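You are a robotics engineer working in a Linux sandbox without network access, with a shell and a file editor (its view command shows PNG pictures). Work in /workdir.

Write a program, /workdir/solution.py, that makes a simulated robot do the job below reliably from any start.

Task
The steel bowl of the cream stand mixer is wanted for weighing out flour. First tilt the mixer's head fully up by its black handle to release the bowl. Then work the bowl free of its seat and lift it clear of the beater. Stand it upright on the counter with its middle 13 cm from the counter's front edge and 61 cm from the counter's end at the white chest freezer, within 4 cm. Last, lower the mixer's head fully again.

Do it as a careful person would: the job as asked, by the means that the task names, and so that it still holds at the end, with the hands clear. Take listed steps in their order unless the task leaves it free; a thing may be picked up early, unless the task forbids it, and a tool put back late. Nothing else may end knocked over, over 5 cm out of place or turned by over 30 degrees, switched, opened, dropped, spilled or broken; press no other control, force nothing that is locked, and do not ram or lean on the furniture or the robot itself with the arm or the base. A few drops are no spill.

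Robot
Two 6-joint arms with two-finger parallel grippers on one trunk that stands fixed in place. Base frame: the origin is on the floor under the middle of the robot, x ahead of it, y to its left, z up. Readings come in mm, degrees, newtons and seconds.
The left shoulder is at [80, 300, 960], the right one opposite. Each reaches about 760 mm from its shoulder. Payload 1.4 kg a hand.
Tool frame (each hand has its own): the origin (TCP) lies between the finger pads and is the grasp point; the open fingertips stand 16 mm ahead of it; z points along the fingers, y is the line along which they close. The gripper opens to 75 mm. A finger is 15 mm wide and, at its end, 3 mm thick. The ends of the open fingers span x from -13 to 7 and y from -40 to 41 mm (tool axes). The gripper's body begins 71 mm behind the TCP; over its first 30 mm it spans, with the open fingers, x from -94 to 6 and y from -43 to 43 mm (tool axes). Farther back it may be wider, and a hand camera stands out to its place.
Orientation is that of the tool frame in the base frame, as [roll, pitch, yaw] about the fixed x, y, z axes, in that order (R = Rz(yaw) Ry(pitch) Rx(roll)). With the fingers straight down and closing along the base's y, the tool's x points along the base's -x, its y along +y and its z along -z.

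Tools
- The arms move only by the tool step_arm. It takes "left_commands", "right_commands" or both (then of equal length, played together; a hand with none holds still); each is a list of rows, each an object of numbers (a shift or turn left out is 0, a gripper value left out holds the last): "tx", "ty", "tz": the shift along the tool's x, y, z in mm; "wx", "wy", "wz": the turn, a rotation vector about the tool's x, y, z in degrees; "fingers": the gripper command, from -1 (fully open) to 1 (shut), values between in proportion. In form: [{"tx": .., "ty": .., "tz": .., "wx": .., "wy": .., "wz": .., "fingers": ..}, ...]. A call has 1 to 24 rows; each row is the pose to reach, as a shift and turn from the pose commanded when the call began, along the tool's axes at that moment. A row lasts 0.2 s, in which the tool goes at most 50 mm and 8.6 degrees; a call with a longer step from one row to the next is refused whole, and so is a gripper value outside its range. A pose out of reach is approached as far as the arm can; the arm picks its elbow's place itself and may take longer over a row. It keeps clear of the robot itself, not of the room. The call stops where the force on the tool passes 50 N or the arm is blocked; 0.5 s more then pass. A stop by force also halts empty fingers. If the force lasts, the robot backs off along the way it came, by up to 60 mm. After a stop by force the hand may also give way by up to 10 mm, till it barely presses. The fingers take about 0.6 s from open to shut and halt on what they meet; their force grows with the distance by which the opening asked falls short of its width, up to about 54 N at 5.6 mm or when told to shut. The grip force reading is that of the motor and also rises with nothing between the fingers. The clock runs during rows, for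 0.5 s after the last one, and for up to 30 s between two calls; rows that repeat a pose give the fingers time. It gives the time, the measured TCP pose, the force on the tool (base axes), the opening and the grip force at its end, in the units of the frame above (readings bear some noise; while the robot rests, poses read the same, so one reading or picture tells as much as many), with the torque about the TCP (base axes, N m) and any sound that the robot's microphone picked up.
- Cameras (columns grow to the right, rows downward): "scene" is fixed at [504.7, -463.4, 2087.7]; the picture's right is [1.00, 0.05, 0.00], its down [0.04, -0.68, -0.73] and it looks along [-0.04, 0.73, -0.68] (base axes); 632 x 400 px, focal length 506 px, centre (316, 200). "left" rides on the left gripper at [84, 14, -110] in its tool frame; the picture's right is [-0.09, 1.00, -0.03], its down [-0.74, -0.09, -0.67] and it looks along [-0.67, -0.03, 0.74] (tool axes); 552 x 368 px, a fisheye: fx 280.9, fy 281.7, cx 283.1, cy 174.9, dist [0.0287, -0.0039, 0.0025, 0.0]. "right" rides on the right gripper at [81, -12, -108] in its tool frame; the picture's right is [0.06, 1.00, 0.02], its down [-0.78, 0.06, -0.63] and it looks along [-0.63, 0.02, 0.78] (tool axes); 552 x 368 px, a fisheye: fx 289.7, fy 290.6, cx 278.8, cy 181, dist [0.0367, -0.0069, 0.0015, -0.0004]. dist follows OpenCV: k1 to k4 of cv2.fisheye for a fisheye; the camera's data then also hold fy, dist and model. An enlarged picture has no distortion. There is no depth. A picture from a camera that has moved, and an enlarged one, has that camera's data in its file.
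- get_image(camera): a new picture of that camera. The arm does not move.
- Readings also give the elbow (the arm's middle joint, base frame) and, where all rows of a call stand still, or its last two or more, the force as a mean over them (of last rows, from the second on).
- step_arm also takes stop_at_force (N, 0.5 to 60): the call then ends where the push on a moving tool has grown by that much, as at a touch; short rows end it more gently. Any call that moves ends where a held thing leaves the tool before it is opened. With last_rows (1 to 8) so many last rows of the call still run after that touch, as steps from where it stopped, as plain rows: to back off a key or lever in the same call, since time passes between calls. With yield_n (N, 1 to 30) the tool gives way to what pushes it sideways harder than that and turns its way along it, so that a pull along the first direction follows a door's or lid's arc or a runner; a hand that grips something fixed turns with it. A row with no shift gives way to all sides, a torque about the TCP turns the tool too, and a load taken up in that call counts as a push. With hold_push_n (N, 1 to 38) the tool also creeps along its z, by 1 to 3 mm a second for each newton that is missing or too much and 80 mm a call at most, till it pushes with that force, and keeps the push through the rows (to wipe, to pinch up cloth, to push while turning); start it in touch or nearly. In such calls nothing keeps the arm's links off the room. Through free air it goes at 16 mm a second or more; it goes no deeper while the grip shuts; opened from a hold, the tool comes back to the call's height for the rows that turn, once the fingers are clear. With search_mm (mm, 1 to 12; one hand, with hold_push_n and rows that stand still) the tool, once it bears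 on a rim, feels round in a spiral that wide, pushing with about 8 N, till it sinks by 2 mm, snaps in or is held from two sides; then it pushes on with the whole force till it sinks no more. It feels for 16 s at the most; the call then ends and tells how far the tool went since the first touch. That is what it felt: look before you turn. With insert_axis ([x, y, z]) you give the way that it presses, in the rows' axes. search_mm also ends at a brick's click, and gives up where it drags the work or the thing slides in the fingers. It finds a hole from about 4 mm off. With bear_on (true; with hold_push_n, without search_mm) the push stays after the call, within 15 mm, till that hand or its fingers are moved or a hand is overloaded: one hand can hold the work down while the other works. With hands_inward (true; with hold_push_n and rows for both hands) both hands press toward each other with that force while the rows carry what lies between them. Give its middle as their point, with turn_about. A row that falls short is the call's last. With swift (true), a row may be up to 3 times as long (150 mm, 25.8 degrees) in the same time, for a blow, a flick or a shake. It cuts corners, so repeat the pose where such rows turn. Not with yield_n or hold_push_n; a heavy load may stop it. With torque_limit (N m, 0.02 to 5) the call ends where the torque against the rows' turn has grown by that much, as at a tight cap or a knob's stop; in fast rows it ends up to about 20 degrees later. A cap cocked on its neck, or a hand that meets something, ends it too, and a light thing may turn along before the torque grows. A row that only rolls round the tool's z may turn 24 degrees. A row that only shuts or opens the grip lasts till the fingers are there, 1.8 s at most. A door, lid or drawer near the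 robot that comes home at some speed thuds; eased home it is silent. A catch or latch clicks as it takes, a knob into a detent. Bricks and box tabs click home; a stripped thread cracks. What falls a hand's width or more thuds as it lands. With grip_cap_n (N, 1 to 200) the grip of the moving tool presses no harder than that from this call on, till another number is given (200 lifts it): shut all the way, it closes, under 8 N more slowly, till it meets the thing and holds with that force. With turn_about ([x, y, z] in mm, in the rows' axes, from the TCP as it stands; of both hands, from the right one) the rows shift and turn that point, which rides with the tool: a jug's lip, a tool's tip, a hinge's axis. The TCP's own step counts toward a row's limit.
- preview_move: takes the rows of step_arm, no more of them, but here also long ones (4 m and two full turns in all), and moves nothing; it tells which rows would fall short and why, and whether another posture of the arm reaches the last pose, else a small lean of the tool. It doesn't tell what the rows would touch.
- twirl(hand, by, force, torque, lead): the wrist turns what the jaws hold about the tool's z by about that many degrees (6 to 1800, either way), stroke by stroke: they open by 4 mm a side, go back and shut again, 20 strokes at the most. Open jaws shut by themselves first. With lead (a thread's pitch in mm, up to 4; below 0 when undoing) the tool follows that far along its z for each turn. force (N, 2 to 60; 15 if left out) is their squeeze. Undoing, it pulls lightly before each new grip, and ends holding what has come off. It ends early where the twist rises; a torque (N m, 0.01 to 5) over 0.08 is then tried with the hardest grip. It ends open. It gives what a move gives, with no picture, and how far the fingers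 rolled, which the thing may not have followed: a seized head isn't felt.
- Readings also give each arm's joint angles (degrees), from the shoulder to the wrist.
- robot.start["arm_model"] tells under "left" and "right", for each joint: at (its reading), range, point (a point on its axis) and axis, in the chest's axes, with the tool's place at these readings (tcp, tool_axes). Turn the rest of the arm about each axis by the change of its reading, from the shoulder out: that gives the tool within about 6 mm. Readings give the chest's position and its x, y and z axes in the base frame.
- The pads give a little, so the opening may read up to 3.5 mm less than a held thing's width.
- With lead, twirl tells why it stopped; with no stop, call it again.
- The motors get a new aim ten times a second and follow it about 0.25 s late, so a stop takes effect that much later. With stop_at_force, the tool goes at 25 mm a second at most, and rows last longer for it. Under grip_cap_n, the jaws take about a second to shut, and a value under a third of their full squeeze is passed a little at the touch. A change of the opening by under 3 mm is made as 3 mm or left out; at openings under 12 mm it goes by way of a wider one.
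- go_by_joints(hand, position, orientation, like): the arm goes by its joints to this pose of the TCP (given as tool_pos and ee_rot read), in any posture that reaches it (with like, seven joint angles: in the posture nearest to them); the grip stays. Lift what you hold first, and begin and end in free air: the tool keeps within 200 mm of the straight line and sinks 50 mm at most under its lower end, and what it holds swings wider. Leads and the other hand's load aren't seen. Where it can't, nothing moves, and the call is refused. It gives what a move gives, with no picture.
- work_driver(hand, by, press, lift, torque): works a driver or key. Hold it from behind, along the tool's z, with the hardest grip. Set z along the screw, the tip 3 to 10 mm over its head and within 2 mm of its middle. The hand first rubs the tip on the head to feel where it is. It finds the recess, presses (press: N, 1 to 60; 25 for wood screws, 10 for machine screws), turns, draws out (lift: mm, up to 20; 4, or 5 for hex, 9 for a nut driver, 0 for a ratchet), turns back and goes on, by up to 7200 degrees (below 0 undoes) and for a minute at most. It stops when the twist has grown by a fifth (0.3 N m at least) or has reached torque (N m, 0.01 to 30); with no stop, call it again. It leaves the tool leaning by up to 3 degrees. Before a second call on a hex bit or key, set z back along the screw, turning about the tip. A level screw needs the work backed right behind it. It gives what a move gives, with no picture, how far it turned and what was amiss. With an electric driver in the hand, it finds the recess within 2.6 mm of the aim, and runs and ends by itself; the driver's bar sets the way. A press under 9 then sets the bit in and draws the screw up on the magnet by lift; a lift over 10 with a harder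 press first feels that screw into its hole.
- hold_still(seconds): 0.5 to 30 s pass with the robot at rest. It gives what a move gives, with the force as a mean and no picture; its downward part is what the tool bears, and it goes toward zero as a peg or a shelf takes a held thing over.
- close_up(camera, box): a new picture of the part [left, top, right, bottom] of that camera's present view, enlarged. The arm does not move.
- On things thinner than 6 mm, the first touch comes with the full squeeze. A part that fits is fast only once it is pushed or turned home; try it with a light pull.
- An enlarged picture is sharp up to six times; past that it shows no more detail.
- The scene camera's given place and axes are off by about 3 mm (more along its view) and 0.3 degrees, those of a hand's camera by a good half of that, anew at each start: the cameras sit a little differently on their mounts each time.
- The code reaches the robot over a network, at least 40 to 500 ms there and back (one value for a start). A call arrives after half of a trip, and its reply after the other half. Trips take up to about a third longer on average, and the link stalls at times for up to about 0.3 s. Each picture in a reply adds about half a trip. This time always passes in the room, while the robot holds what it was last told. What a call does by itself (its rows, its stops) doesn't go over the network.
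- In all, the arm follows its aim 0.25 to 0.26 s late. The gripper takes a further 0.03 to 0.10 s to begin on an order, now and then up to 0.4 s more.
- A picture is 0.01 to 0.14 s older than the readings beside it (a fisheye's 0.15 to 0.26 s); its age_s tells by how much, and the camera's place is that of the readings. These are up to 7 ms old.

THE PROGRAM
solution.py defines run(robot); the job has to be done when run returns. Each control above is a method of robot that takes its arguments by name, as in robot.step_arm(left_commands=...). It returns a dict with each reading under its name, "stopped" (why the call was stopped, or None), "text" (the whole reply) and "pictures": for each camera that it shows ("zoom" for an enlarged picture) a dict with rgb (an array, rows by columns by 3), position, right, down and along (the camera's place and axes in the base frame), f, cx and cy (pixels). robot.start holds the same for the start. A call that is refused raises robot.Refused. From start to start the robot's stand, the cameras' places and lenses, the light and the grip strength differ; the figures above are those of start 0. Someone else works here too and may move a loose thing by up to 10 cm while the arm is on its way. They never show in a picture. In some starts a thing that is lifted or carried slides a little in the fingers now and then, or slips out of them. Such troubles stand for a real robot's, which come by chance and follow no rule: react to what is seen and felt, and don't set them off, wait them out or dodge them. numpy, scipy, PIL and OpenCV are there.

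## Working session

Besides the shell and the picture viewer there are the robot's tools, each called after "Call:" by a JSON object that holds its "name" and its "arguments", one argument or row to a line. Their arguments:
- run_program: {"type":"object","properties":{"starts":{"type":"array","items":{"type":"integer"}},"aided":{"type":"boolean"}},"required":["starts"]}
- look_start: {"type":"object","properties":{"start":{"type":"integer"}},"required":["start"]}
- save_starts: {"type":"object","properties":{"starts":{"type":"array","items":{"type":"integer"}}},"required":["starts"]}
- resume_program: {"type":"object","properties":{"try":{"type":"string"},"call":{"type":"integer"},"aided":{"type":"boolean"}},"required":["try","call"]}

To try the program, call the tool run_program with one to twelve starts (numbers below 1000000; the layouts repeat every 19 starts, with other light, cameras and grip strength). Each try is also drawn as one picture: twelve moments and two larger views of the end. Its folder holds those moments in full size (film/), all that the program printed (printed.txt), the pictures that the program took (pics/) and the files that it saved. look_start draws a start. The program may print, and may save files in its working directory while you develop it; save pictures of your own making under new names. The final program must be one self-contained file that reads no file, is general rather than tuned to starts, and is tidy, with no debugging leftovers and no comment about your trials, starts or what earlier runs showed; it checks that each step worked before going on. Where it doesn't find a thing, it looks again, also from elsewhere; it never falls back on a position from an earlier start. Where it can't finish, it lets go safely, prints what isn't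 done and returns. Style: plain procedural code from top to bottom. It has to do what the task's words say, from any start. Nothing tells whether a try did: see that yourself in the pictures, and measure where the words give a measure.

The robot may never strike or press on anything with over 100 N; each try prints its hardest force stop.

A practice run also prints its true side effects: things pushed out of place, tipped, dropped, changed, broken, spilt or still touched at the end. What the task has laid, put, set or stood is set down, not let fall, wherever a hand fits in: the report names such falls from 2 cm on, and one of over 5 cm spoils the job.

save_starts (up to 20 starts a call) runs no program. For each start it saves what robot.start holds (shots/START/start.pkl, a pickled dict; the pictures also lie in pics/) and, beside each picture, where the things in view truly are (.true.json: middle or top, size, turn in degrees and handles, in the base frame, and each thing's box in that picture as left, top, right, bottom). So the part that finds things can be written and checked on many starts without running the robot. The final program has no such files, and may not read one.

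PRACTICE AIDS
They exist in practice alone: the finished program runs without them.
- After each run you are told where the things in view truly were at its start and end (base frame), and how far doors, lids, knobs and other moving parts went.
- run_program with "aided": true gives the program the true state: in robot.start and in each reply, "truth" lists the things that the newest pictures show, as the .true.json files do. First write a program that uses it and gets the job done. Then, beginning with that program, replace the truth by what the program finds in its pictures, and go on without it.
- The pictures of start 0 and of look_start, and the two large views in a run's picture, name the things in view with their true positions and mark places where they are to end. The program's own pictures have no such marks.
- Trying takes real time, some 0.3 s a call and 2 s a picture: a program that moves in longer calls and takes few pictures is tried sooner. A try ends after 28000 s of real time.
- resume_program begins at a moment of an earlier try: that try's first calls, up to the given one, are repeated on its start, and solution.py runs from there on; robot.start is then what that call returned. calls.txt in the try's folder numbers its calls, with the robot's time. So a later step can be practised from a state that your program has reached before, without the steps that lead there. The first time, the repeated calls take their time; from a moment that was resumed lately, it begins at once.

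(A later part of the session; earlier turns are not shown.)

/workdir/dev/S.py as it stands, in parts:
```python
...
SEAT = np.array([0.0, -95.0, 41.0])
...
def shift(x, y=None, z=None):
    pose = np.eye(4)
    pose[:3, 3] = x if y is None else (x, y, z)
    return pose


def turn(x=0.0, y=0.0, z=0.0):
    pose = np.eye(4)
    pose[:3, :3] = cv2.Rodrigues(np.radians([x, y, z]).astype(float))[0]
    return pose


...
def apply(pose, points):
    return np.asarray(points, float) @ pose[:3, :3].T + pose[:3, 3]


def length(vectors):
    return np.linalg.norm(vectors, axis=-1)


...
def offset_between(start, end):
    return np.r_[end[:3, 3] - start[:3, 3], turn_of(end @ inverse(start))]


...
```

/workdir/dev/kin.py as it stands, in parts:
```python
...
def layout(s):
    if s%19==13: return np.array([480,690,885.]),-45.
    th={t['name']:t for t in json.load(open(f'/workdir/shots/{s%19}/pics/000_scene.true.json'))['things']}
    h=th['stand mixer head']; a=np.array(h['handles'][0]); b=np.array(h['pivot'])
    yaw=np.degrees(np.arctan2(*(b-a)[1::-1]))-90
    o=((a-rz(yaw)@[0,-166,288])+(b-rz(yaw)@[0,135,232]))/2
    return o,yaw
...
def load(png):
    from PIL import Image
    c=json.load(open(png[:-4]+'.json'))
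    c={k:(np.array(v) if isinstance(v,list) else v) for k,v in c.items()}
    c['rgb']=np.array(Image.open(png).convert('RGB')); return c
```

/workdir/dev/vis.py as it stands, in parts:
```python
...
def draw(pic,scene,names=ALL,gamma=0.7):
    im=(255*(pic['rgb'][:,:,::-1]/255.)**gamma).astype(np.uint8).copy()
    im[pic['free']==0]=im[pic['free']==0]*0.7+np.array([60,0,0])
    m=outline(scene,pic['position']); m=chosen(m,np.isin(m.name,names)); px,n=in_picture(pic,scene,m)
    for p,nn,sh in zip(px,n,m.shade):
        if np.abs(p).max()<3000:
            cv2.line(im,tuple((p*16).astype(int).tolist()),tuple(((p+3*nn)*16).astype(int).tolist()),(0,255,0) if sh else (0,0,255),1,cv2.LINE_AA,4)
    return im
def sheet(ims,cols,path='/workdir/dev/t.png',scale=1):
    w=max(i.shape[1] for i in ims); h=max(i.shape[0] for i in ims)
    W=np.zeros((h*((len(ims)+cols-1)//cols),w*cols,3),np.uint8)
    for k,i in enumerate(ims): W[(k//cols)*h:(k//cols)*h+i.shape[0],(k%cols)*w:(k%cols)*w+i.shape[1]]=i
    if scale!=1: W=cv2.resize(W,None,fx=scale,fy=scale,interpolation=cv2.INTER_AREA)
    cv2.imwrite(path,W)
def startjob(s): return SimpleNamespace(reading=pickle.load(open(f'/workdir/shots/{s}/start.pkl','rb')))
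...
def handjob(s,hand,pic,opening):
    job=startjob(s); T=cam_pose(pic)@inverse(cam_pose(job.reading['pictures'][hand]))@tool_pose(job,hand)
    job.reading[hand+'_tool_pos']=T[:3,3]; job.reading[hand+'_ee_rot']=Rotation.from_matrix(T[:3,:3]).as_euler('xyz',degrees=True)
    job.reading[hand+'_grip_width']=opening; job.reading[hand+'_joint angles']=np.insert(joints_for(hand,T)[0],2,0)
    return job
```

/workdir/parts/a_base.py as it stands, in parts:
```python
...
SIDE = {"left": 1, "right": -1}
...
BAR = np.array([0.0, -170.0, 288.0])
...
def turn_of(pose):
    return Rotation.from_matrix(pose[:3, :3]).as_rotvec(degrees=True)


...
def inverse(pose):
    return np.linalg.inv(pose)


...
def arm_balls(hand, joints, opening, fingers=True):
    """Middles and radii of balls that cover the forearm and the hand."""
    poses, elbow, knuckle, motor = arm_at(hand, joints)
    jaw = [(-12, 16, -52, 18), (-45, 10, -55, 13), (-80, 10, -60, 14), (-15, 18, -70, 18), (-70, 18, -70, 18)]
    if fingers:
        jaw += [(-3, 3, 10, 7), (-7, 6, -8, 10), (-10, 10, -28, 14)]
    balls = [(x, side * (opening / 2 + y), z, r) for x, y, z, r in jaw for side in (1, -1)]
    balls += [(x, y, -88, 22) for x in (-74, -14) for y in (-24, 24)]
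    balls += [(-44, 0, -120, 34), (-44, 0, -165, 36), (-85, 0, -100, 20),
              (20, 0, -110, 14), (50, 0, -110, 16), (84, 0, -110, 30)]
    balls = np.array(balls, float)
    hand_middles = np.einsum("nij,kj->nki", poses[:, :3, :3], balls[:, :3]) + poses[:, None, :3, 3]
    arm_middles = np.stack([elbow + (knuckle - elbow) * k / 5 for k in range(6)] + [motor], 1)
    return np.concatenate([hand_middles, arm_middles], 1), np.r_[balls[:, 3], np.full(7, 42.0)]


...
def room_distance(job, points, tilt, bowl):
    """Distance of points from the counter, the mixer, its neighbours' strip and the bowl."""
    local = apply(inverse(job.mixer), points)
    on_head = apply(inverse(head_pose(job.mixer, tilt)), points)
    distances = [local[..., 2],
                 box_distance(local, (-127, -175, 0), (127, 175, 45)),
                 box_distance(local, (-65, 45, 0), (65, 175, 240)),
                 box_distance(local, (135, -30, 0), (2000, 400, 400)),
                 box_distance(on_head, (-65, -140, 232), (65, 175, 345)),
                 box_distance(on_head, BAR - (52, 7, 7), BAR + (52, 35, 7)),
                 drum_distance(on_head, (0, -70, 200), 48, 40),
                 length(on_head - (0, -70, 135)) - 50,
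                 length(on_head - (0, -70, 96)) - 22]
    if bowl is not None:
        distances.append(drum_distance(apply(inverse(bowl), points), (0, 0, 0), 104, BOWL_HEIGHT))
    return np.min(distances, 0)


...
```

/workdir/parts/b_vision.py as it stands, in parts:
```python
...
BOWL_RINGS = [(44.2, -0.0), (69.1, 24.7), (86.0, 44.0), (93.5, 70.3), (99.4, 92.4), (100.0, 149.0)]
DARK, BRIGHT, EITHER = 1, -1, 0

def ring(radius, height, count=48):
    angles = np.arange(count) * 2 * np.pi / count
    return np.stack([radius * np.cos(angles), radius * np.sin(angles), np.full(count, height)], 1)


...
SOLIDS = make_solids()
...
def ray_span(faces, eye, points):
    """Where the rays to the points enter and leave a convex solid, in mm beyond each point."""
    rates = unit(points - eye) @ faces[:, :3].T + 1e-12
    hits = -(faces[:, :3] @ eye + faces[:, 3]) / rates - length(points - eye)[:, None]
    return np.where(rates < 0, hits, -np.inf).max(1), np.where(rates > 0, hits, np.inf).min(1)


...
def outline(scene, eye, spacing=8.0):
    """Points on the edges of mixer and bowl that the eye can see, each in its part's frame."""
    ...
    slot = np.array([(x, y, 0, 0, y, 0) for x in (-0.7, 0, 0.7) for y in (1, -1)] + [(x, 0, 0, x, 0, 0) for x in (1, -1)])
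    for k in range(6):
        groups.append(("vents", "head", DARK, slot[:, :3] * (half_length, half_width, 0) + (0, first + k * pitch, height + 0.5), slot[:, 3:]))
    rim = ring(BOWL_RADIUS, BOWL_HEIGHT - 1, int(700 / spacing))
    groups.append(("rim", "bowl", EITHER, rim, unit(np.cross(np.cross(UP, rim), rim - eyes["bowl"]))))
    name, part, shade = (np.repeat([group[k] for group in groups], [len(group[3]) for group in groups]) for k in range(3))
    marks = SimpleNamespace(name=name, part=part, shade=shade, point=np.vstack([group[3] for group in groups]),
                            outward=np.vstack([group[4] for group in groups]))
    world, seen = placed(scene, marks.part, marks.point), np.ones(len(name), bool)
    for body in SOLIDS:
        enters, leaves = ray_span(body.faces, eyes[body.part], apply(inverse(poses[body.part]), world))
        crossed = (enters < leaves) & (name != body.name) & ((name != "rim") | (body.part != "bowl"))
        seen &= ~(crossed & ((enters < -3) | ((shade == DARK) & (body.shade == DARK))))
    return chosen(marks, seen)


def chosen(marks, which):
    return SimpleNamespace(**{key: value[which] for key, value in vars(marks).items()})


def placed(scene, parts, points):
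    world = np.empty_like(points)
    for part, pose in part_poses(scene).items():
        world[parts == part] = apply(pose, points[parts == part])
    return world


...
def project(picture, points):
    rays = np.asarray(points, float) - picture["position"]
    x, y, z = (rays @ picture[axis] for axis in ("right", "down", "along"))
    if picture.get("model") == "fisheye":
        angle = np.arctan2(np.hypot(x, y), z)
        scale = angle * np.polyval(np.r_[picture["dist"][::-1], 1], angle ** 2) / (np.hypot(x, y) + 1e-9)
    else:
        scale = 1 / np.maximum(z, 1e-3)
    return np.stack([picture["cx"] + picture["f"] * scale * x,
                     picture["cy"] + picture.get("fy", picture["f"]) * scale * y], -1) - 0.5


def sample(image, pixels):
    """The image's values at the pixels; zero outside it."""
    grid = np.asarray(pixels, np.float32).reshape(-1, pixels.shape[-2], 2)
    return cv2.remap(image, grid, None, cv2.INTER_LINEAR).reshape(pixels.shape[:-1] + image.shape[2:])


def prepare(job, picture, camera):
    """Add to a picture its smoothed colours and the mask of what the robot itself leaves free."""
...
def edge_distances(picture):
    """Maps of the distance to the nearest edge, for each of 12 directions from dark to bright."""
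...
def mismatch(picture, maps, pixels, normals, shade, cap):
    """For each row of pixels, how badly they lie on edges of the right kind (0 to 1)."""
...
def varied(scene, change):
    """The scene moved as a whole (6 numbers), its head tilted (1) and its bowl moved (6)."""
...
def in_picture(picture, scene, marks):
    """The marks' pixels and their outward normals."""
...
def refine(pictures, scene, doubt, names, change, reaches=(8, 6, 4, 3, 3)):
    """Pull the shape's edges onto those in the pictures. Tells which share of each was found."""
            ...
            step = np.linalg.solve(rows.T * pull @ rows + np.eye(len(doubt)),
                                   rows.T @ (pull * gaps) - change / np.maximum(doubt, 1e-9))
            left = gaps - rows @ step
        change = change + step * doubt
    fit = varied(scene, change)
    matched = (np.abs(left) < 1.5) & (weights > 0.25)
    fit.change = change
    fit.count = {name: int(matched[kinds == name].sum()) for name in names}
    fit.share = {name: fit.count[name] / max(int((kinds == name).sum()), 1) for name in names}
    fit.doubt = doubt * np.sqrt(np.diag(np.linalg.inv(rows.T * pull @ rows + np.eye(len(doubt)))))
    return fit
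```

Call:
{"name": "save_starts", "arguments": {
  "starts": [20,21,22,23,24,25,26,27,28,29,30,31,33,34,35,36,37,38,39,40]
}}

```text
shots/20: start.pkl, pics/000_scene.true.json, pics/000_right.true.json, pics/000_left.true.json
shots/21: start.pkl, pics/000_scene.true.json, pics/000_right.true.json, pics/000_left.true.json
shots/22: start.pkl, pics/000_scene.true.json, pics/000_right.true.json, pics/000_left.true.json
shots/23: start.pkl, pics/000_scene.true.json, pics/000_right.true.json, pics/000_left.true.json
shots/24: start.pkl, pics/000_scene.true.json, pics/000_right.true.json, pics/000_left.true.json
shots/25: start.pkl, pics/000_scene.true.json, pics/000_right.true.json, pics/000_left.true.json
shots/26: start.pkl, pics/000_scene.true.json, pics/000_right.true.json, pics/000_left.true.json
shots/27: start.pkl, pics/000_scene.true.json, pics/000_right.true.json, pics/000_left.true.json
shots/28: start.pkl, pics/000_scene.true.json, pics/000_right.true.json, pics/000_left.true.json
shots/29: start.pkl, pics/000_scene.true.json, pics/000_right.true.json, pics/000_left.true.json
shots/30: start.pkl, pics/000_scene.true.json, pics/000_right.true.json, pics/000_left.true.json
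shots/31: start.pkl, pics/000_scene.true.json, pics/000_right.true.json, pics/000_left.true.json
shots/33: start.pkl, pics/000_scene.true.json, pics/000_right.true.json, pics/000_left.true.json
shots/34: start.pkl, pics/000_scene.true.json, pics/000_right.true.json, pics/000_left.true.json
shots/35: start.pkl, pics/000_scene.true.json, pics/000_right.true.json, pics/000_left.true.json
shots/36: start.pkl, pics/000_scene.true.json, pics/000_right.true.json, pics/000_left.true.json
shots/37: start.pkl, pics/000_scene.true.json, pics/000_right.true.json, pics/000_left.true.json
shots/38: start.pkl, pics/000_scene.true.json, pics/000_right.true.json, pics/000_left.true.json
shots/39: start.pkl, pics/000_scene.true.json, pics/000_right.true.json, pics/000_left.true.json
shots/40: start.pkl, pics/000_scene.true.json, pics/000_right.true.json, pics/000_left.true.json
```

Call:
{"name": "save_starts", "arguments": {
  "starts": [41,42,43,44,45,46,47,48,49,50,52,53,54,55,56,57,58,59,60,61]
}}

```text
shots/41: start.pkl, pics/000_scene.true.json, pics/000_right.true.json, pics/000_left.true.json
shots/42: start.pkl, pics/000_scene.true.json, pics/000_right.true.json, pics/000_left.true.json
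shots/43: start.pkl, pics/000_scene.true.json, pics/000_right.true.json, pics/000_left.true.json
shots/44: start.pkl, pics/000_scene.true.json, pics/000_right.true.json, pics/000_left.true.json
shots/45: start.pkl, pics/000_scene.true.json, pics/000_right.true.json, pics/000_left.true.json
shots/46: start.pkl, pics/000_scene.true.json, pics/000_right.true.json, pics/000_left.true.json
shots/47: start.pkl, pics/000_scene.true.json, pics/000_right.true.json, pics/000_left.true.json
shots/48: start.pkl, pics/000_scene.true.json, pics/000_right.true.json, pics/000_left.true.json
shots/49: start.pkl, pics/000_scene.true.json, pics/000_right.true.json, pics/000_left.true.json
shots/50: start.pkl, pics/000_scene.true.json, pics/000_right.true.json, pics/000_left.true.json
shots/52: start.pkl, pics/000_scene.true.json, pics/000_right.true.json, pics/000_left.true.json
shots/53: start.pkl, pics/000_scene.true.json, pics/000_right.true.json, pics/000_left.true.json
shots/54: start.pkl, pics/000_scene.true.json, pics/000_right.true.json, pics/000_left.true.json
shots/55: start.pkl, pics/000_scene.true.json, pics/000_right.true.json, pics/000_left.true.json
shots/56: start.pkl, pics/000_scene.true.json, pics/000_right.true.json, pics/000_left.true.json
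shots/57: start.pkl, pics/000_scene.true.json, pics/000_right.true.json, pics/000_left.true.json
shots/58: start.pkl, pics/000_scene.true.json, pics/000_right.true.json, pics/000_left.true.json
shots/59: start.pkl, pics/000_scene.true.json, pics/000_right.true.json, pics/000_left.true.json
shots/60: start.pkl, pics/000_scene.true.json, pics/000_right.true.json, pics/000_left.true.json
shots/61: start.pkl, pics/000_scene.true.json, pics/000_right.true.json, pics/000_left.true.json
```

```bash
cd /workdir
cat > parts/c_find.py <<'E'

# ---------------------------------------------------------------- finding the mixer

MIXER_MARKS = ["head", "hub", "foot", "column", "handle"]
BOWL_MARKS = ["rim", "belly"]


def doubts(place=0.0, height=0.0, lean=0.0, heading=0.0, tilt=0.0, bowl=0.0, bowl_height=0.0, bowl_lean=0.0):
    """How far each of the numbers in varied() may be off; those left at 0 are held."""
    return np.array([place, place, height, lean, lean, heading, tilt, bowl, bowl, bowl_height, bowl_lean, bowl_lean, 0.0])


def scene_around(mixer, tilt=0.0, bowl=None):
    bowl = mixer @ shift(SEAT) if bowl is None else bowl
    return SimpleNamespace(mixer=mixer, tilt=tilt, bowl=bowl, pivot=apply(mixer, (0, 0, 200)))


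def mixer_guesses(picture, count=12):
    """Try the mixer's outline at all places and headings within reach; keep the best."""
    maps, grey = edge_distances(picture), picture["smooth"].mean(2)
    light = np.clip(grey / np.percentile(grey, 60), 0.3, 1)
    grid = np.array(list(itertools.product(np.arange(-90, 91, 12), np.arange(-90, 91, 12), [0])))
    cream = list(itertools.product((-35, 0, 35), (-90, -60, -30, 0, 30), [335]))
    guesses = []
    for x, y in itertools.product(range(190, 900, 190), range(-950, 951, 190)):
        for heading in np.degrees(np.arctan2(y, x)) - 90 + np.arange(-66, 67, 6):
            mixer = shift(x, y, WORKTOP_HEIGHT) @ turn(z=heading)
            if not sample(picture["free"], project(picture, apply(mixer, (0, 0, 290)) + grid)).any():
                break
            scene = scene_around(mixer)
            marks = outline(scene, picture["position"], 20.0)
            marks = chosen(marks, np.isin(marks.name, MIXER_MARKS))
            pixels = project(picture, placed(scene, marks.part, marks.point) + grid[:, None])
            inside = placed(scene, marks.part, marks.point - 5 * marks.outward)[marks.shade == DARK]
            cost = (mismatch(picture, maps, pixels, in_picture(picture, scene, marks)[1], marks.shade, 6)
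                    + sample(light - 1, project(picture, inside + grid[:, None])).mean(1)
                    - sample(light, project(picture, apply(mixer, cream) + grid[:, None])).mean(1))
            guesses.append((cost.min(), shift(grid[cost.argmin()]) @ mixer))
    return [mixer for _, mixer in sorted(guesses, key=lambda guess: guess[0])[:count]]


def match_quality(fit):
    return fit.share["head"] + fit.share["foot"] + fit.share["handle"]


def spot_mixer(picture, doubt):
    fits = []
    for mixer in mixer_guesses(picture):
        scene = scene_around(mixer)
        fits.append(refine([picture], scene, doubt, MIXER_MARKS, np.zeros(13), (6, 4, 3, 2, 2)))
    return max(fits, key=match_quality)

E
sed -i 's/^BOWL_RADIUS, BOWL_HEIGHT = .*/BOWL_RADIUS, BOWL_HEIGHT = 99.0, 150.0\nWORKTOP_HEIGHT = 880.0/; s/^BAR = .*/BAR = np.array([0.0, -168.0, 287.5])/' parts/a_base.py
cat > dev/t8.py <<'E'
from vis import *
import time
ims=[];out=[]
for s in sorted(int(os.path.basename(p)) for p in glob.glob('/workdir/shots/*')):
    job=startjob(s); pic=prepare(job,job.reading['pictures']['scene'],'scene'); t=time.time()
    f=spot_mixer(pic,doubts(20,10,.3,6)); o,yaw=kin.layout(s); e=offset_between(shift(o)@turn(z=yaw),f.mixer)
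    out.append(f'{s}:{length(e[:3]):.0f}/{e[5]:.1f}/q{match_quality(f):.1f}')
    if length(e[:3])>25 or match_quality(f)<1.9 or s==3: ims.append(draw(pic,f,MIXER_MARKS)); print(s,e,f.mixer[:3,3],f.share)
print(' '.join(out),time.time()-t)
sheet(ims[:6],2)
E
cd dev; python3 t8.py
```

```text
3 [7.2 0.7 1.2 0.  0.  0. ] [ 678.7 -240.3  884.2] {'head': 0.9457364341085271, 'hub': 0.0, 'foot': 0.7666666666666667, 'column': 0.5384615384615384, 'handle': 0.0}
10 [11.6 -4.9 -6.6  0.   0.  -0.6] [ 636.  -515.9  881.4] {'head': 0.7829457364341085, 'hub': 0.0, 'foot': 0.4266666666666667, 'column': 0.3888888888888889, 'handle': 0.6666666666666666}
11 [24.1  2.2 -6.6  0.  -0.  -0. ] [ 635.7 -501.6  882.4] {'head': 0.7480314960629921, 'hub': 0.0, 'foot': 0.4090909090909091, 'column': 0.5714285714285714, 'handle': 0.95}
12 [ -29.  -921.7    1.     0.    -0.   -59.5] [ 587. -742.  878.] {'head': 0.688, 'hub': 0.0, 'foot': 0.07142857142857142, 'column': 0.2, 'handle': 1.0}
13 [-66.2  40.2  -1.5   0.1   0.1  -0.1] [413.8 730.2 883.5] {'head': 0.888, 'hub': 0.0, 'foot': 0.8392857142857143, 'column': 0.0, 'handle': 0.0}
26 [ 0.8 -4.2 -7.8  0.   0.1  0.2] [648.8 434.9 881.2] {'head': 0.9761904761904762, 'hub': 0.0, 'foot': 0.8055555555555556, 'column': 0.0, 'handle': 0.0}
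31 [ 2.1 -5.7  5.1 -0.   0.  -0.9] [618.1 174.  882.1] {'head': 0.6190476190476191, 'hub': 0.0, 'foot': 0.4050632911392405, 'column': 0.0625, 'handle': 0.8333333333333334}
44 [-1.7 -0.8 -2.7 -0.   0.1 -0. ] [641.3 120.4 876.3] {'head': 0.937984496124031, 'hub': 0.0, 'foot': 0.8615384615384616, 'column': 0.7333333333333333, 'handle': 0.0}
45 [ 2.9 -0.8  1.7  0.1  0.   0.2] [650.9 438.3 890.7] {'head': 0.968503937007874, 'hub': 0.0, 'foot': 0.8346456692913385, 'column': 0.0, 'handle': 0.0}
49 [14.2 -3.3 -7.  -0.   0.  -0.3] [ 625.8 -507.2  882. ] {'head': 0.6946564885496184, 'hub': 0.0, 'foot': 0.2727272727272727, 'column': 0.2857142857142857, 'handle': 0.9166666666666666}
54 [14.6  7.2  1.8 -0.   0.  -0.1] [ 612.6 -529.2  890.8] {'head': 0.8031496062992126, 'hub': 0.0, 'foot': 0.2236842105263158, 'column': 0.16666666666666666, 'handle': 0.8666666666666667}
0:14/-0.0/q2.2 1:8/-0.6/q2.4 2:4/-0.6/q2.3 3:7/0.0/q1.7 4:6/0.3/q2.0 5:5/0.1/q2.9 6:5/-0.5/q2.4 7:9/0.6/q2.6 8:1/-1.0/q2.0 9:6/-0.5/q2.5 10:14/-0.6/q1.9 11:25/-0.0/q2.1 12:922/-59.5/q1.8 13:77/-0.1/q1.7 14:11/0.2/q2.7 15:11/0.2/q2.4 16:14/-0.3/q2.2 17:8/0.1/q2.3 18:8/0.0/q2.3 19:9/0.3/q2.4 20:12/0.1/q2.9 21:5/-0.0/q2.2 22:15/-0.2/q2.5 23:11/-0.0/q2.1 24:9/0.3/q2.2 25:9/-0.4/q2.2 26:9/0.2/q1.8 27:12/-0.1/q2.5 28:11/0.3/q2.5 29:12/0.0/q2.1 30:14/0.2/q2.3 31:8/-0.9/q1.9 33:11/0.1/q2.6 34:6/0.3/q2.6 35:18/-4.0/q2.0 36:11/0.2/q2.6 37:5/-0.1/q2.8 38:10/-2.0/q2.1 39:5/-0.2/q2.1 40:4/-0.1/q2.4 41:5/0.0/q2.3 42:13/0.6/q2.2 43:3/-1.4/q2.2 44:3/-0.0/q1.8 45:3/0.2/q1.8 46:5/-1.2/q2.4 47:4/-0.1/q2.4 48:12/-0.4/q2.0 49:16/-0.3/q1.9 50:7/-2.4/q2.2 52:11/-0.5/q2.0 53:11/0.5/q2.6 54:16/-0.1/q1.9 55:10/0.0/q2.0 56:5/0.2/q2.2 57:2/0.2/q2.8 58:4/-0.1/q2.3 59:4/-0.3/q2.2 60:7/-0.3/q2.0 61:8/-0.7/q2.4 2.6188318729400635
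```

View /workdir/dev/t.png

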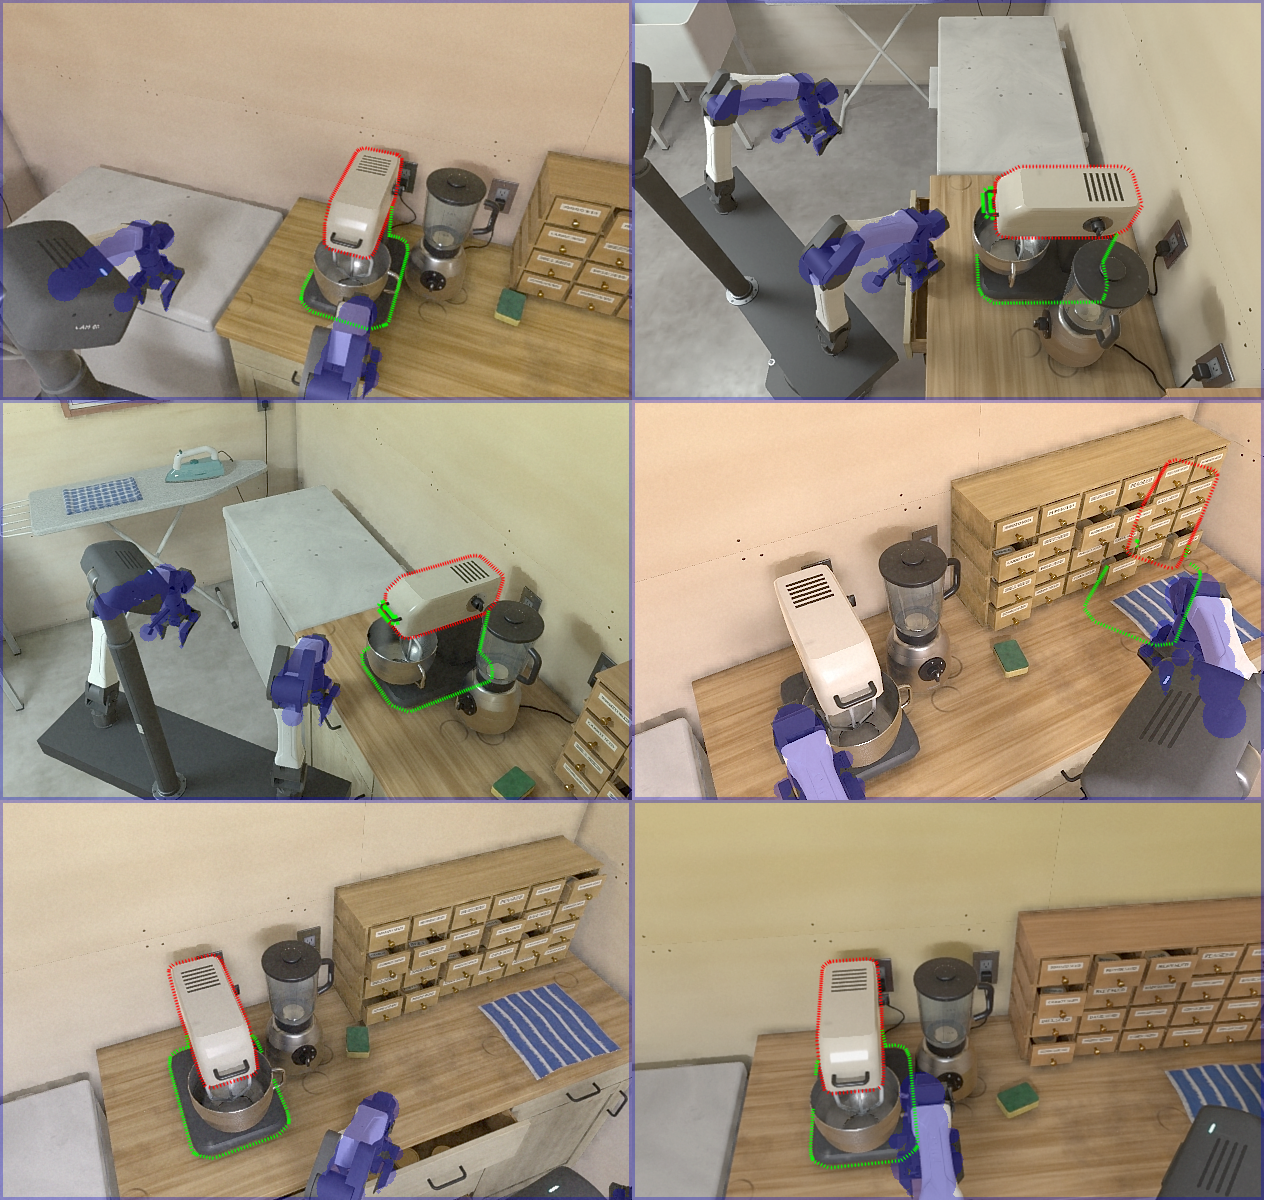

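```bash
cd /workdir; python3 - <<'E'
s=open('parts/b_vision.py').read()
a=s.index("    world, seen = placed(scene"); b=s.index("def chosen")
s=s[:a]+'''    world = placed(scene, marks.part, marks.point)
    nearest, backdrop = np.full(len(name), np.inf), np.full(len(name), EITHER)
    for body in SOLIDS:
        enters, leaves = ray_span(body.faces, eyes[body.part], apply(inverse(poses[body.part]), world))
        own = (name == body.name) | ((part == "bowl") & (body.part == "bowl"))
        first = (enters < leaves) & (enters < nearest) & ~own
        nearest[first], backdrop[first] = enters[first], body.shade
    return chosen(marks, (nearest > -3) & ((shade != DARK) | (backdrop != DARK)))


'''+s[b:]
s=s.replace("max(int((kinds == name).sum()), 1) for","max(int((kinds == name).sum()), 25) for")
s=s.replace("DARK, BRIGHT, EITHER = 1, -1, 0","DARK, EITHER = 1, 0")
open('parts/b_vision.py','w').write(s)
s=open('parts/a_base.py').read()
s=s.replace('''    arm_middles = np.stack([elbow + (knuckle - elbow) * k / 5 for k in range(6)] + [motor], 1)
    return np.concatenate([hand_middles, arm_middles], 1), np.r_[balls[:, 3], np.full(7, 42.0)]''','''    upper = [elbow + ([60, 300 * SIDE[hand], 960] - elbow) * k / 5 for k in range(1, 4)]
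    arm_middles = np.stack(upper + [elbow + (knuckle - elbow) * k / 5 for k in range(6)] + [motor], 1)
    return np.concatenate([hand_middles, arm_middles], 1), np.r_[balls[:, 3], np.full(10, 42.0)]''').replace("cover the forearm and the hand","cover the arm and the hand")
s=s.replace("BAR - (52, 7, 7), BAR + (52, 35, 7)","BAR - (40, 6, 6), BAR + (40, 30, 6)").replace("(-65, -140, 232), (65, 175, 345)","(-62, -143, 228), (62, 170, 350)")
open('parts/a_base.py','w').write(s)
E
sed -i 's/np.array(\[480,690,885.\])/np.array([414,730,884.])/' dev/kin.py
cat > parts/d_counter.py <<'E'

# ---------------------------------------------------------------- the counter's edges

def colours_at(picture, points):
    """Brightness and hue of the picture at the points, and whether it shows them."""
    pixels = project(picture, points)
    light = np.log(sample(picture["smooth"], pixels) + 3)
    hue = np.stack([light[..., 0] - light[..., 1], (light[..., 1] - light[..., 2]) / 2], -1)
    return light[..., 1], hue, sample(picture["free"], pixels) > 0.99


def counter_map(picture, mixer, frame, xs, ys):
    """Over a grid in the frame's plane: how much it is like the top round the mixer, and how white."""
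    light, hue, shown = colours_at(picture, apply(mixer, np.vstack([ring(r, 0) for r in (190, 215, 240)])))
    shown &= hue.sum(1) >= np.percentile(hue.sum(1), 50)
    if shown.sum() < 5:
        return np.zeros((3, len(ys), len(xs)))
    top_light, top_hue = np.median(light[shown]), np.median(hue[shown], axis=0)
    light, hue, shown = colours_at(picture, apply(frame, np.stack([*np.meshgrid(xs, ys), np.zeros((len(ys), len(xs)))], -1)))
    wood = np.clip(2 - length(hue - top_hue) / 0.075, 0, 1) * (light > top_light - 1.2)
    white = (hue.sum(-1) < top_hue.sum() - 0.25) & (light > top_light - 0.1)
    return np.array([wood, 1 - wood, white]) * shown


def find_edge(picture, mixer, headings, nearest, xs, white_beyond):
    """The straight border of the top on the -y side of the mixer's frame, turned by one of the headings.

    Gives the length seen, and a frame on the edge whose y points onto the top.
    """
    ys, best = np.arange(-nearest, -800, -2.0), (0, None)
    for heading in headings:
        frame = mixer @ turn(z=heading)
        wood, other, white = counter_map(picture, mixer, frame, xs, ys)
        border = sum(np.roll(wood, k, 0) * np.roll(other, -k, 0) for k in (1, 2, 4, 8)) / 4
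        if white_beyond:
            border *= np.max([np.roll(white, -k, 0) for k in (10, 20, 30, 40)], 0)
        seen = border[8:-40].sum(1) * (xs[1] - xs[0])
        if seen.max() > best[0]:
            best = (seen.max(), frame @ shift(0, ys[8 + seen.argmax()], 0))
    seen, edge = best
    if edge is not None:
        eye = apply(inverse(edge), picture["position"])
        edge = edge @ shift(0, TOP_THICKNESS * max(-eye[1], 0) / eye[2], 0)
    return seen, edge

E
sed -i 's/^WORKTOP_HEIGHT = .*/WORKTOP_HEIGHT, TOP_THICKNESS = 880.0, 0.0/' parts/a_base.py
cd dev; sed -i 's/^print(. .\.join(out)/pickle.dump(fits,open("fits.pkl","wb"))\n&/; s/^ims=\[\];out=\[\]/ims=[];out=[];fits={}/; s/^    out.append/    fits[s]=f; out.append/; s/ or s==3//; s/,f.share)/)/' t8.py; python3 t8.py
cat > t9.py <<'E'
from vis import *
fits=pickle.load(open('fits.pkl','rb')); rows=[]
for s,f in fits.items():
    job=startjob(s); pic=prepare(job,job.reading['pictures']['scene'],'scene')
    f=refine([pic],scene_around(f.mixer),doubts(10,5,.1,3),MIXER_MARKS,np.zeros(13),(4,3,2,2,2))
    n,e=find_edge(pic,f.mixer,np.arange(-12,12.1,.4),170,np.arange(-300,700,8.),False); L=inverse(f.mixer)@e; h=turn_of(L)[2]; ey=apply(inverse(e),pic['position'])
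    n2,e2=find_edge(pic,f.mixer,[h-90],125,np.arange(-200,300,4.),True)
    r=[s,n,h,L[1,3],-100*ey[1]/ey[2],n2,0,0]
    if e2 is not None: L2=inverse(f.mixer)@e2; ey=apply(inverse(e2),pic['position']); r[6:]=L2[0,3],-100*ey[1]/ey[2]
    rows.append(r)
rows=np.array(rows)
print('front (start seen heading y tan):',' | '.join(f'{r[0]:.0f} {r[1]:.0f} {r[2]:.1f} {r[3]:.0f} {r[4]:.0f}' for r in rows[np.argsort(rows[:,4])]))
print('end (start seen x tan):',' | '.join(f'{r[0]:.0f} {r[5]:.0f} {r[6]:.0f} {r[7]:.0f}' for r in rows[np.argsort(rows[:,7])]))
E
python3 t9.py
```

```text
10 [11.6 -4.9 -6.6  0.   0.  -0.6] [ 636.  -515.9  881.4]
31 [ 2.  -2.1  1.8 -0.   0.  -0.6] [618.  177.6 878.8]
49 [14.2 -3.3 -7.  -0.   0.  -0.3] [ 625.7 -507.2  882. ]
54 [14.5  7.1  1.9 -0.   0.  -0. ] [ 612.5 -529.3  890.9]
0:15/-0.1/q2.2 1:8/-0.1/q2.4 2:5/-0.6/q2.3 3:9/-0.1/q2.5 4:6/0.3/q2.0 5:5/0.2/q2.9 6:5/-0.5/q2.4 7:9/0.6/q2.6 8:1/-1.0/q2.0 9:7/-0.3/q2.5 10:14/-0.6/q1.9 11:23/-0.1/q2.1 12:5/-0.1/q2.6 13:2/-0.1/q2.7 14:11/0.2/q2.7 15:12/0.2/q2.5 16:14/-0.3/q2.2 17:8/0.1/q2.3 18:8/-0.0/q2.3 19:9/0.4/q2.4 20:11/0.1/q2.9 21:5/-0.0/q2.2 22:16/-0.2/q2.4 23:11/-0.0/q2.1 24:9/0.3/q2.2 25:9/-0.4/q2.2 26:9/0.2/q2.8 27:13/-0.1/q2.5 28:11/0.3/q2.5 29:12/0.0/q2.1 30:14/0.2/q2.3 31:3/-0.6/q1.9 33:12/0.1/q2.7 34:6/0.3/q2.6 35:18/-4.0/q2.0 36:13/0.2/q2.6 37:6/-0.1/q2.8 38:10/-2.0/q2.1 39:5/-0.2/q2.1 40:4/-0.2/q2.4 41:5/0.0/q2.3 42:13/0.6/q2.2 43:3/-1.4/q2.2 44:4/0.1/q2.8 45:4/0.2/q2.6 46:5/-1.2/q2.4 47:5/0.1/q2.6 48:12/-0.3/q2.0 49:16/-0.3/q1.9 50:7/-2.4/q2.2 52:11/-0.5/q2.0 53:10/0.3/q2.7 54:16/-0.0/q1.9 55:10/0.0/q2.0 56:5/0.2/q2.2 57:4/0.2/q2.7 58:4/-0.1/q2.3 59:4/-0.3/q2.2 60:7/-0.5/q1.9 61:8/-0.7/q2.4 3.1094963550567627
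front (start seen heading y tan): 50 599 2.0 -314 -24 | 35 329 2.8 -316 -19 | 58 460 -0.8 -314 -18 | 48 373 -0.4 -316 -14 | 43 192 2.4 -322 -14 | 31 515 0.8 -320 -13 | 52 492 0.8 -316 -11 | 37 586 0.0 -314 -9 | 54 337 -0.4 -316 -9 | 21 397 -1.2 -314 -5 | 10 359 -0.0 -318 -5 | 56 395 0.0 -316 -2 | 55 295 -1.2 -322 1 | 29 337 -0.4 -318 1 | 24 264 0.8 -326 4 | 59 334 -0.8 -318 4 | 25 543 0.0 -320 5 | 42 303 -0.8 -322 6 | 28 282 0.4 -316 7 | 61 320 0.4 -322 7 | 7 357 -0.4 -320 9 | 40 399 -0.4 -318 10 | 4 420 -0.0 -316 11 | 38 272 2.0 -322 15 | 18 480 -0.4 -322 17 | 49 320 -0.4 -320 19 | 23 307 -0.0 -326 20 | 2 322 -0.0 -324 21 | 6 517 0.4 -328 21 | 16 248 -0.8 -322 22 | 8 305 0.4 -328 23 | 39 523 -0.0 -326 24 | 45 693 0.0 -324 25 | 15 446 -0.0 -330 26 | 36 525 0.0 -326 27 | 5 403 -0.0 -330 28 | 47 372 -0.0 -326 29 | 1 373 0.4 -328 30 | 30 299 0.0 -326 30 | 46 254 0.8 -328 31 | 44 537 0.0 -330 32 | 20 506 -0.4 -330 35 | 57 559 -0.4 -328 35 | 11 314 -0.8 -328 35 | 0 241 0.4 -332 36 | 27 443 0.0 -332 36 | 14 347 0.0 -332 37 | 12 319 -0.0 -330 38 | 41 128 -3.2 -320 39 | 9 562 0.0 -330 39 | 22 362 -0.0 -332 41 | 26 35 11.2 -398 43 | 60 140 0.4 -336 45 | 13 331 0.0 -338 46 | 17 255 -0.4 -338 46 | 53 561 -0.0 -340 54 | 3 286 -0.0 -336 55 | 19 503 -0.4 -336 55 | 34 398 -0.4 -332 56 | 33 203 -0.8 -340 70
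end (start seen x tan): 50 101 -587 -189 | 61 102 -307 -158 | 42 108 -301 -151 | 38 146 -307 -149 | 1 95 -307 -140 | 43 57 -165 -135 | 46 64 -301 -134 | 58 121 -389 -132 | 23 156 -305 -129 | 30 163 -303 -124 | 8 63 -309 -121 | 24 81 -351 -119 | 35 147 -315 -116 | 6 216 -309 -111 | 52 199 -311 -109 | 55 270 -309 -108 | 39 162 -309 -102 | 56 178 -313 -100 | 11 255 -309 -98 | 60 320 -307 -96 | 25 127 -309 -96 | 16 248 -307 -96 | 59 169 -309 -95 | 17 248 -311 -95 | 41 209 -307 -94 | 27 135 -311 -94 | 31 177 -263 -92 | 54 168 -315 -90 | 49 257 -307 -89 | 21 173 -309 -87 | 0 312 -315 -84 | 2 217 -313 -83 | 29 219 -313 -81 | 10 209 -315 -80 | 48 173 -199 -75 | 22 445 -315 -56 | 3 457 -311 -50 | 45 378 -315 -22 | 26 84 -295 -21 | 12 211 -315 -18 | 13 347 -315 -16 | 44 173 -315 -9 | 47 140 -315 -3 | 57 187 -317 -2 | 4 0 0 0 | 7 0 0 0 | 14 0 0 0 | 19 0 0 0 | 37 0 0 0 | 40 0 0 0 | 20 479 -319 4 | 5 385 -319 6 | 34 174 -317 6 | 15 4 -323 9 | 36 36 -319 10 | 33 73 -323 12 | 9 329 -319 14 | 53 275 -321 18 | 28 44 -331 42 | 18 237 -353 48
```

```bash
cd /workdir; sed -i 's/^WORKTOP_HEIGHT, TOP_THICKNESS = .*/WORKTOP_HEIGHT, TOP_THICKNESS = 880.0, 38.0/' parts/a_base.py; cd dev; cat > t10.py <<'E'
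from vis import *
fits=pickle.load(open('fits.pkl','rb')); ims=[]
for s in eval(sys.argv[1]):
    f=fits[s]; job=startjob(s); pic=prepare(job,job.reading['pictures']['scene'],'scene')
    xs=np.arange(-650,600,3.); ys=np.arange(350,-500,-3.)
    m=counter_map(pic,f.mixer,f.mixer,xs,ys)
    ims+=[cv2.resize(draw(pic,f,['foot']),(417,264),interpolation=cv2.INTER_AREA),(np.stack([m[2],m[1]*.3,m[0]],-1)*255).astype(np.uint8)]
sheet(ims,4)
E
python3 t10.py "(50,43,58,24,31,48,26,41)"
```

```text
(no output)
```

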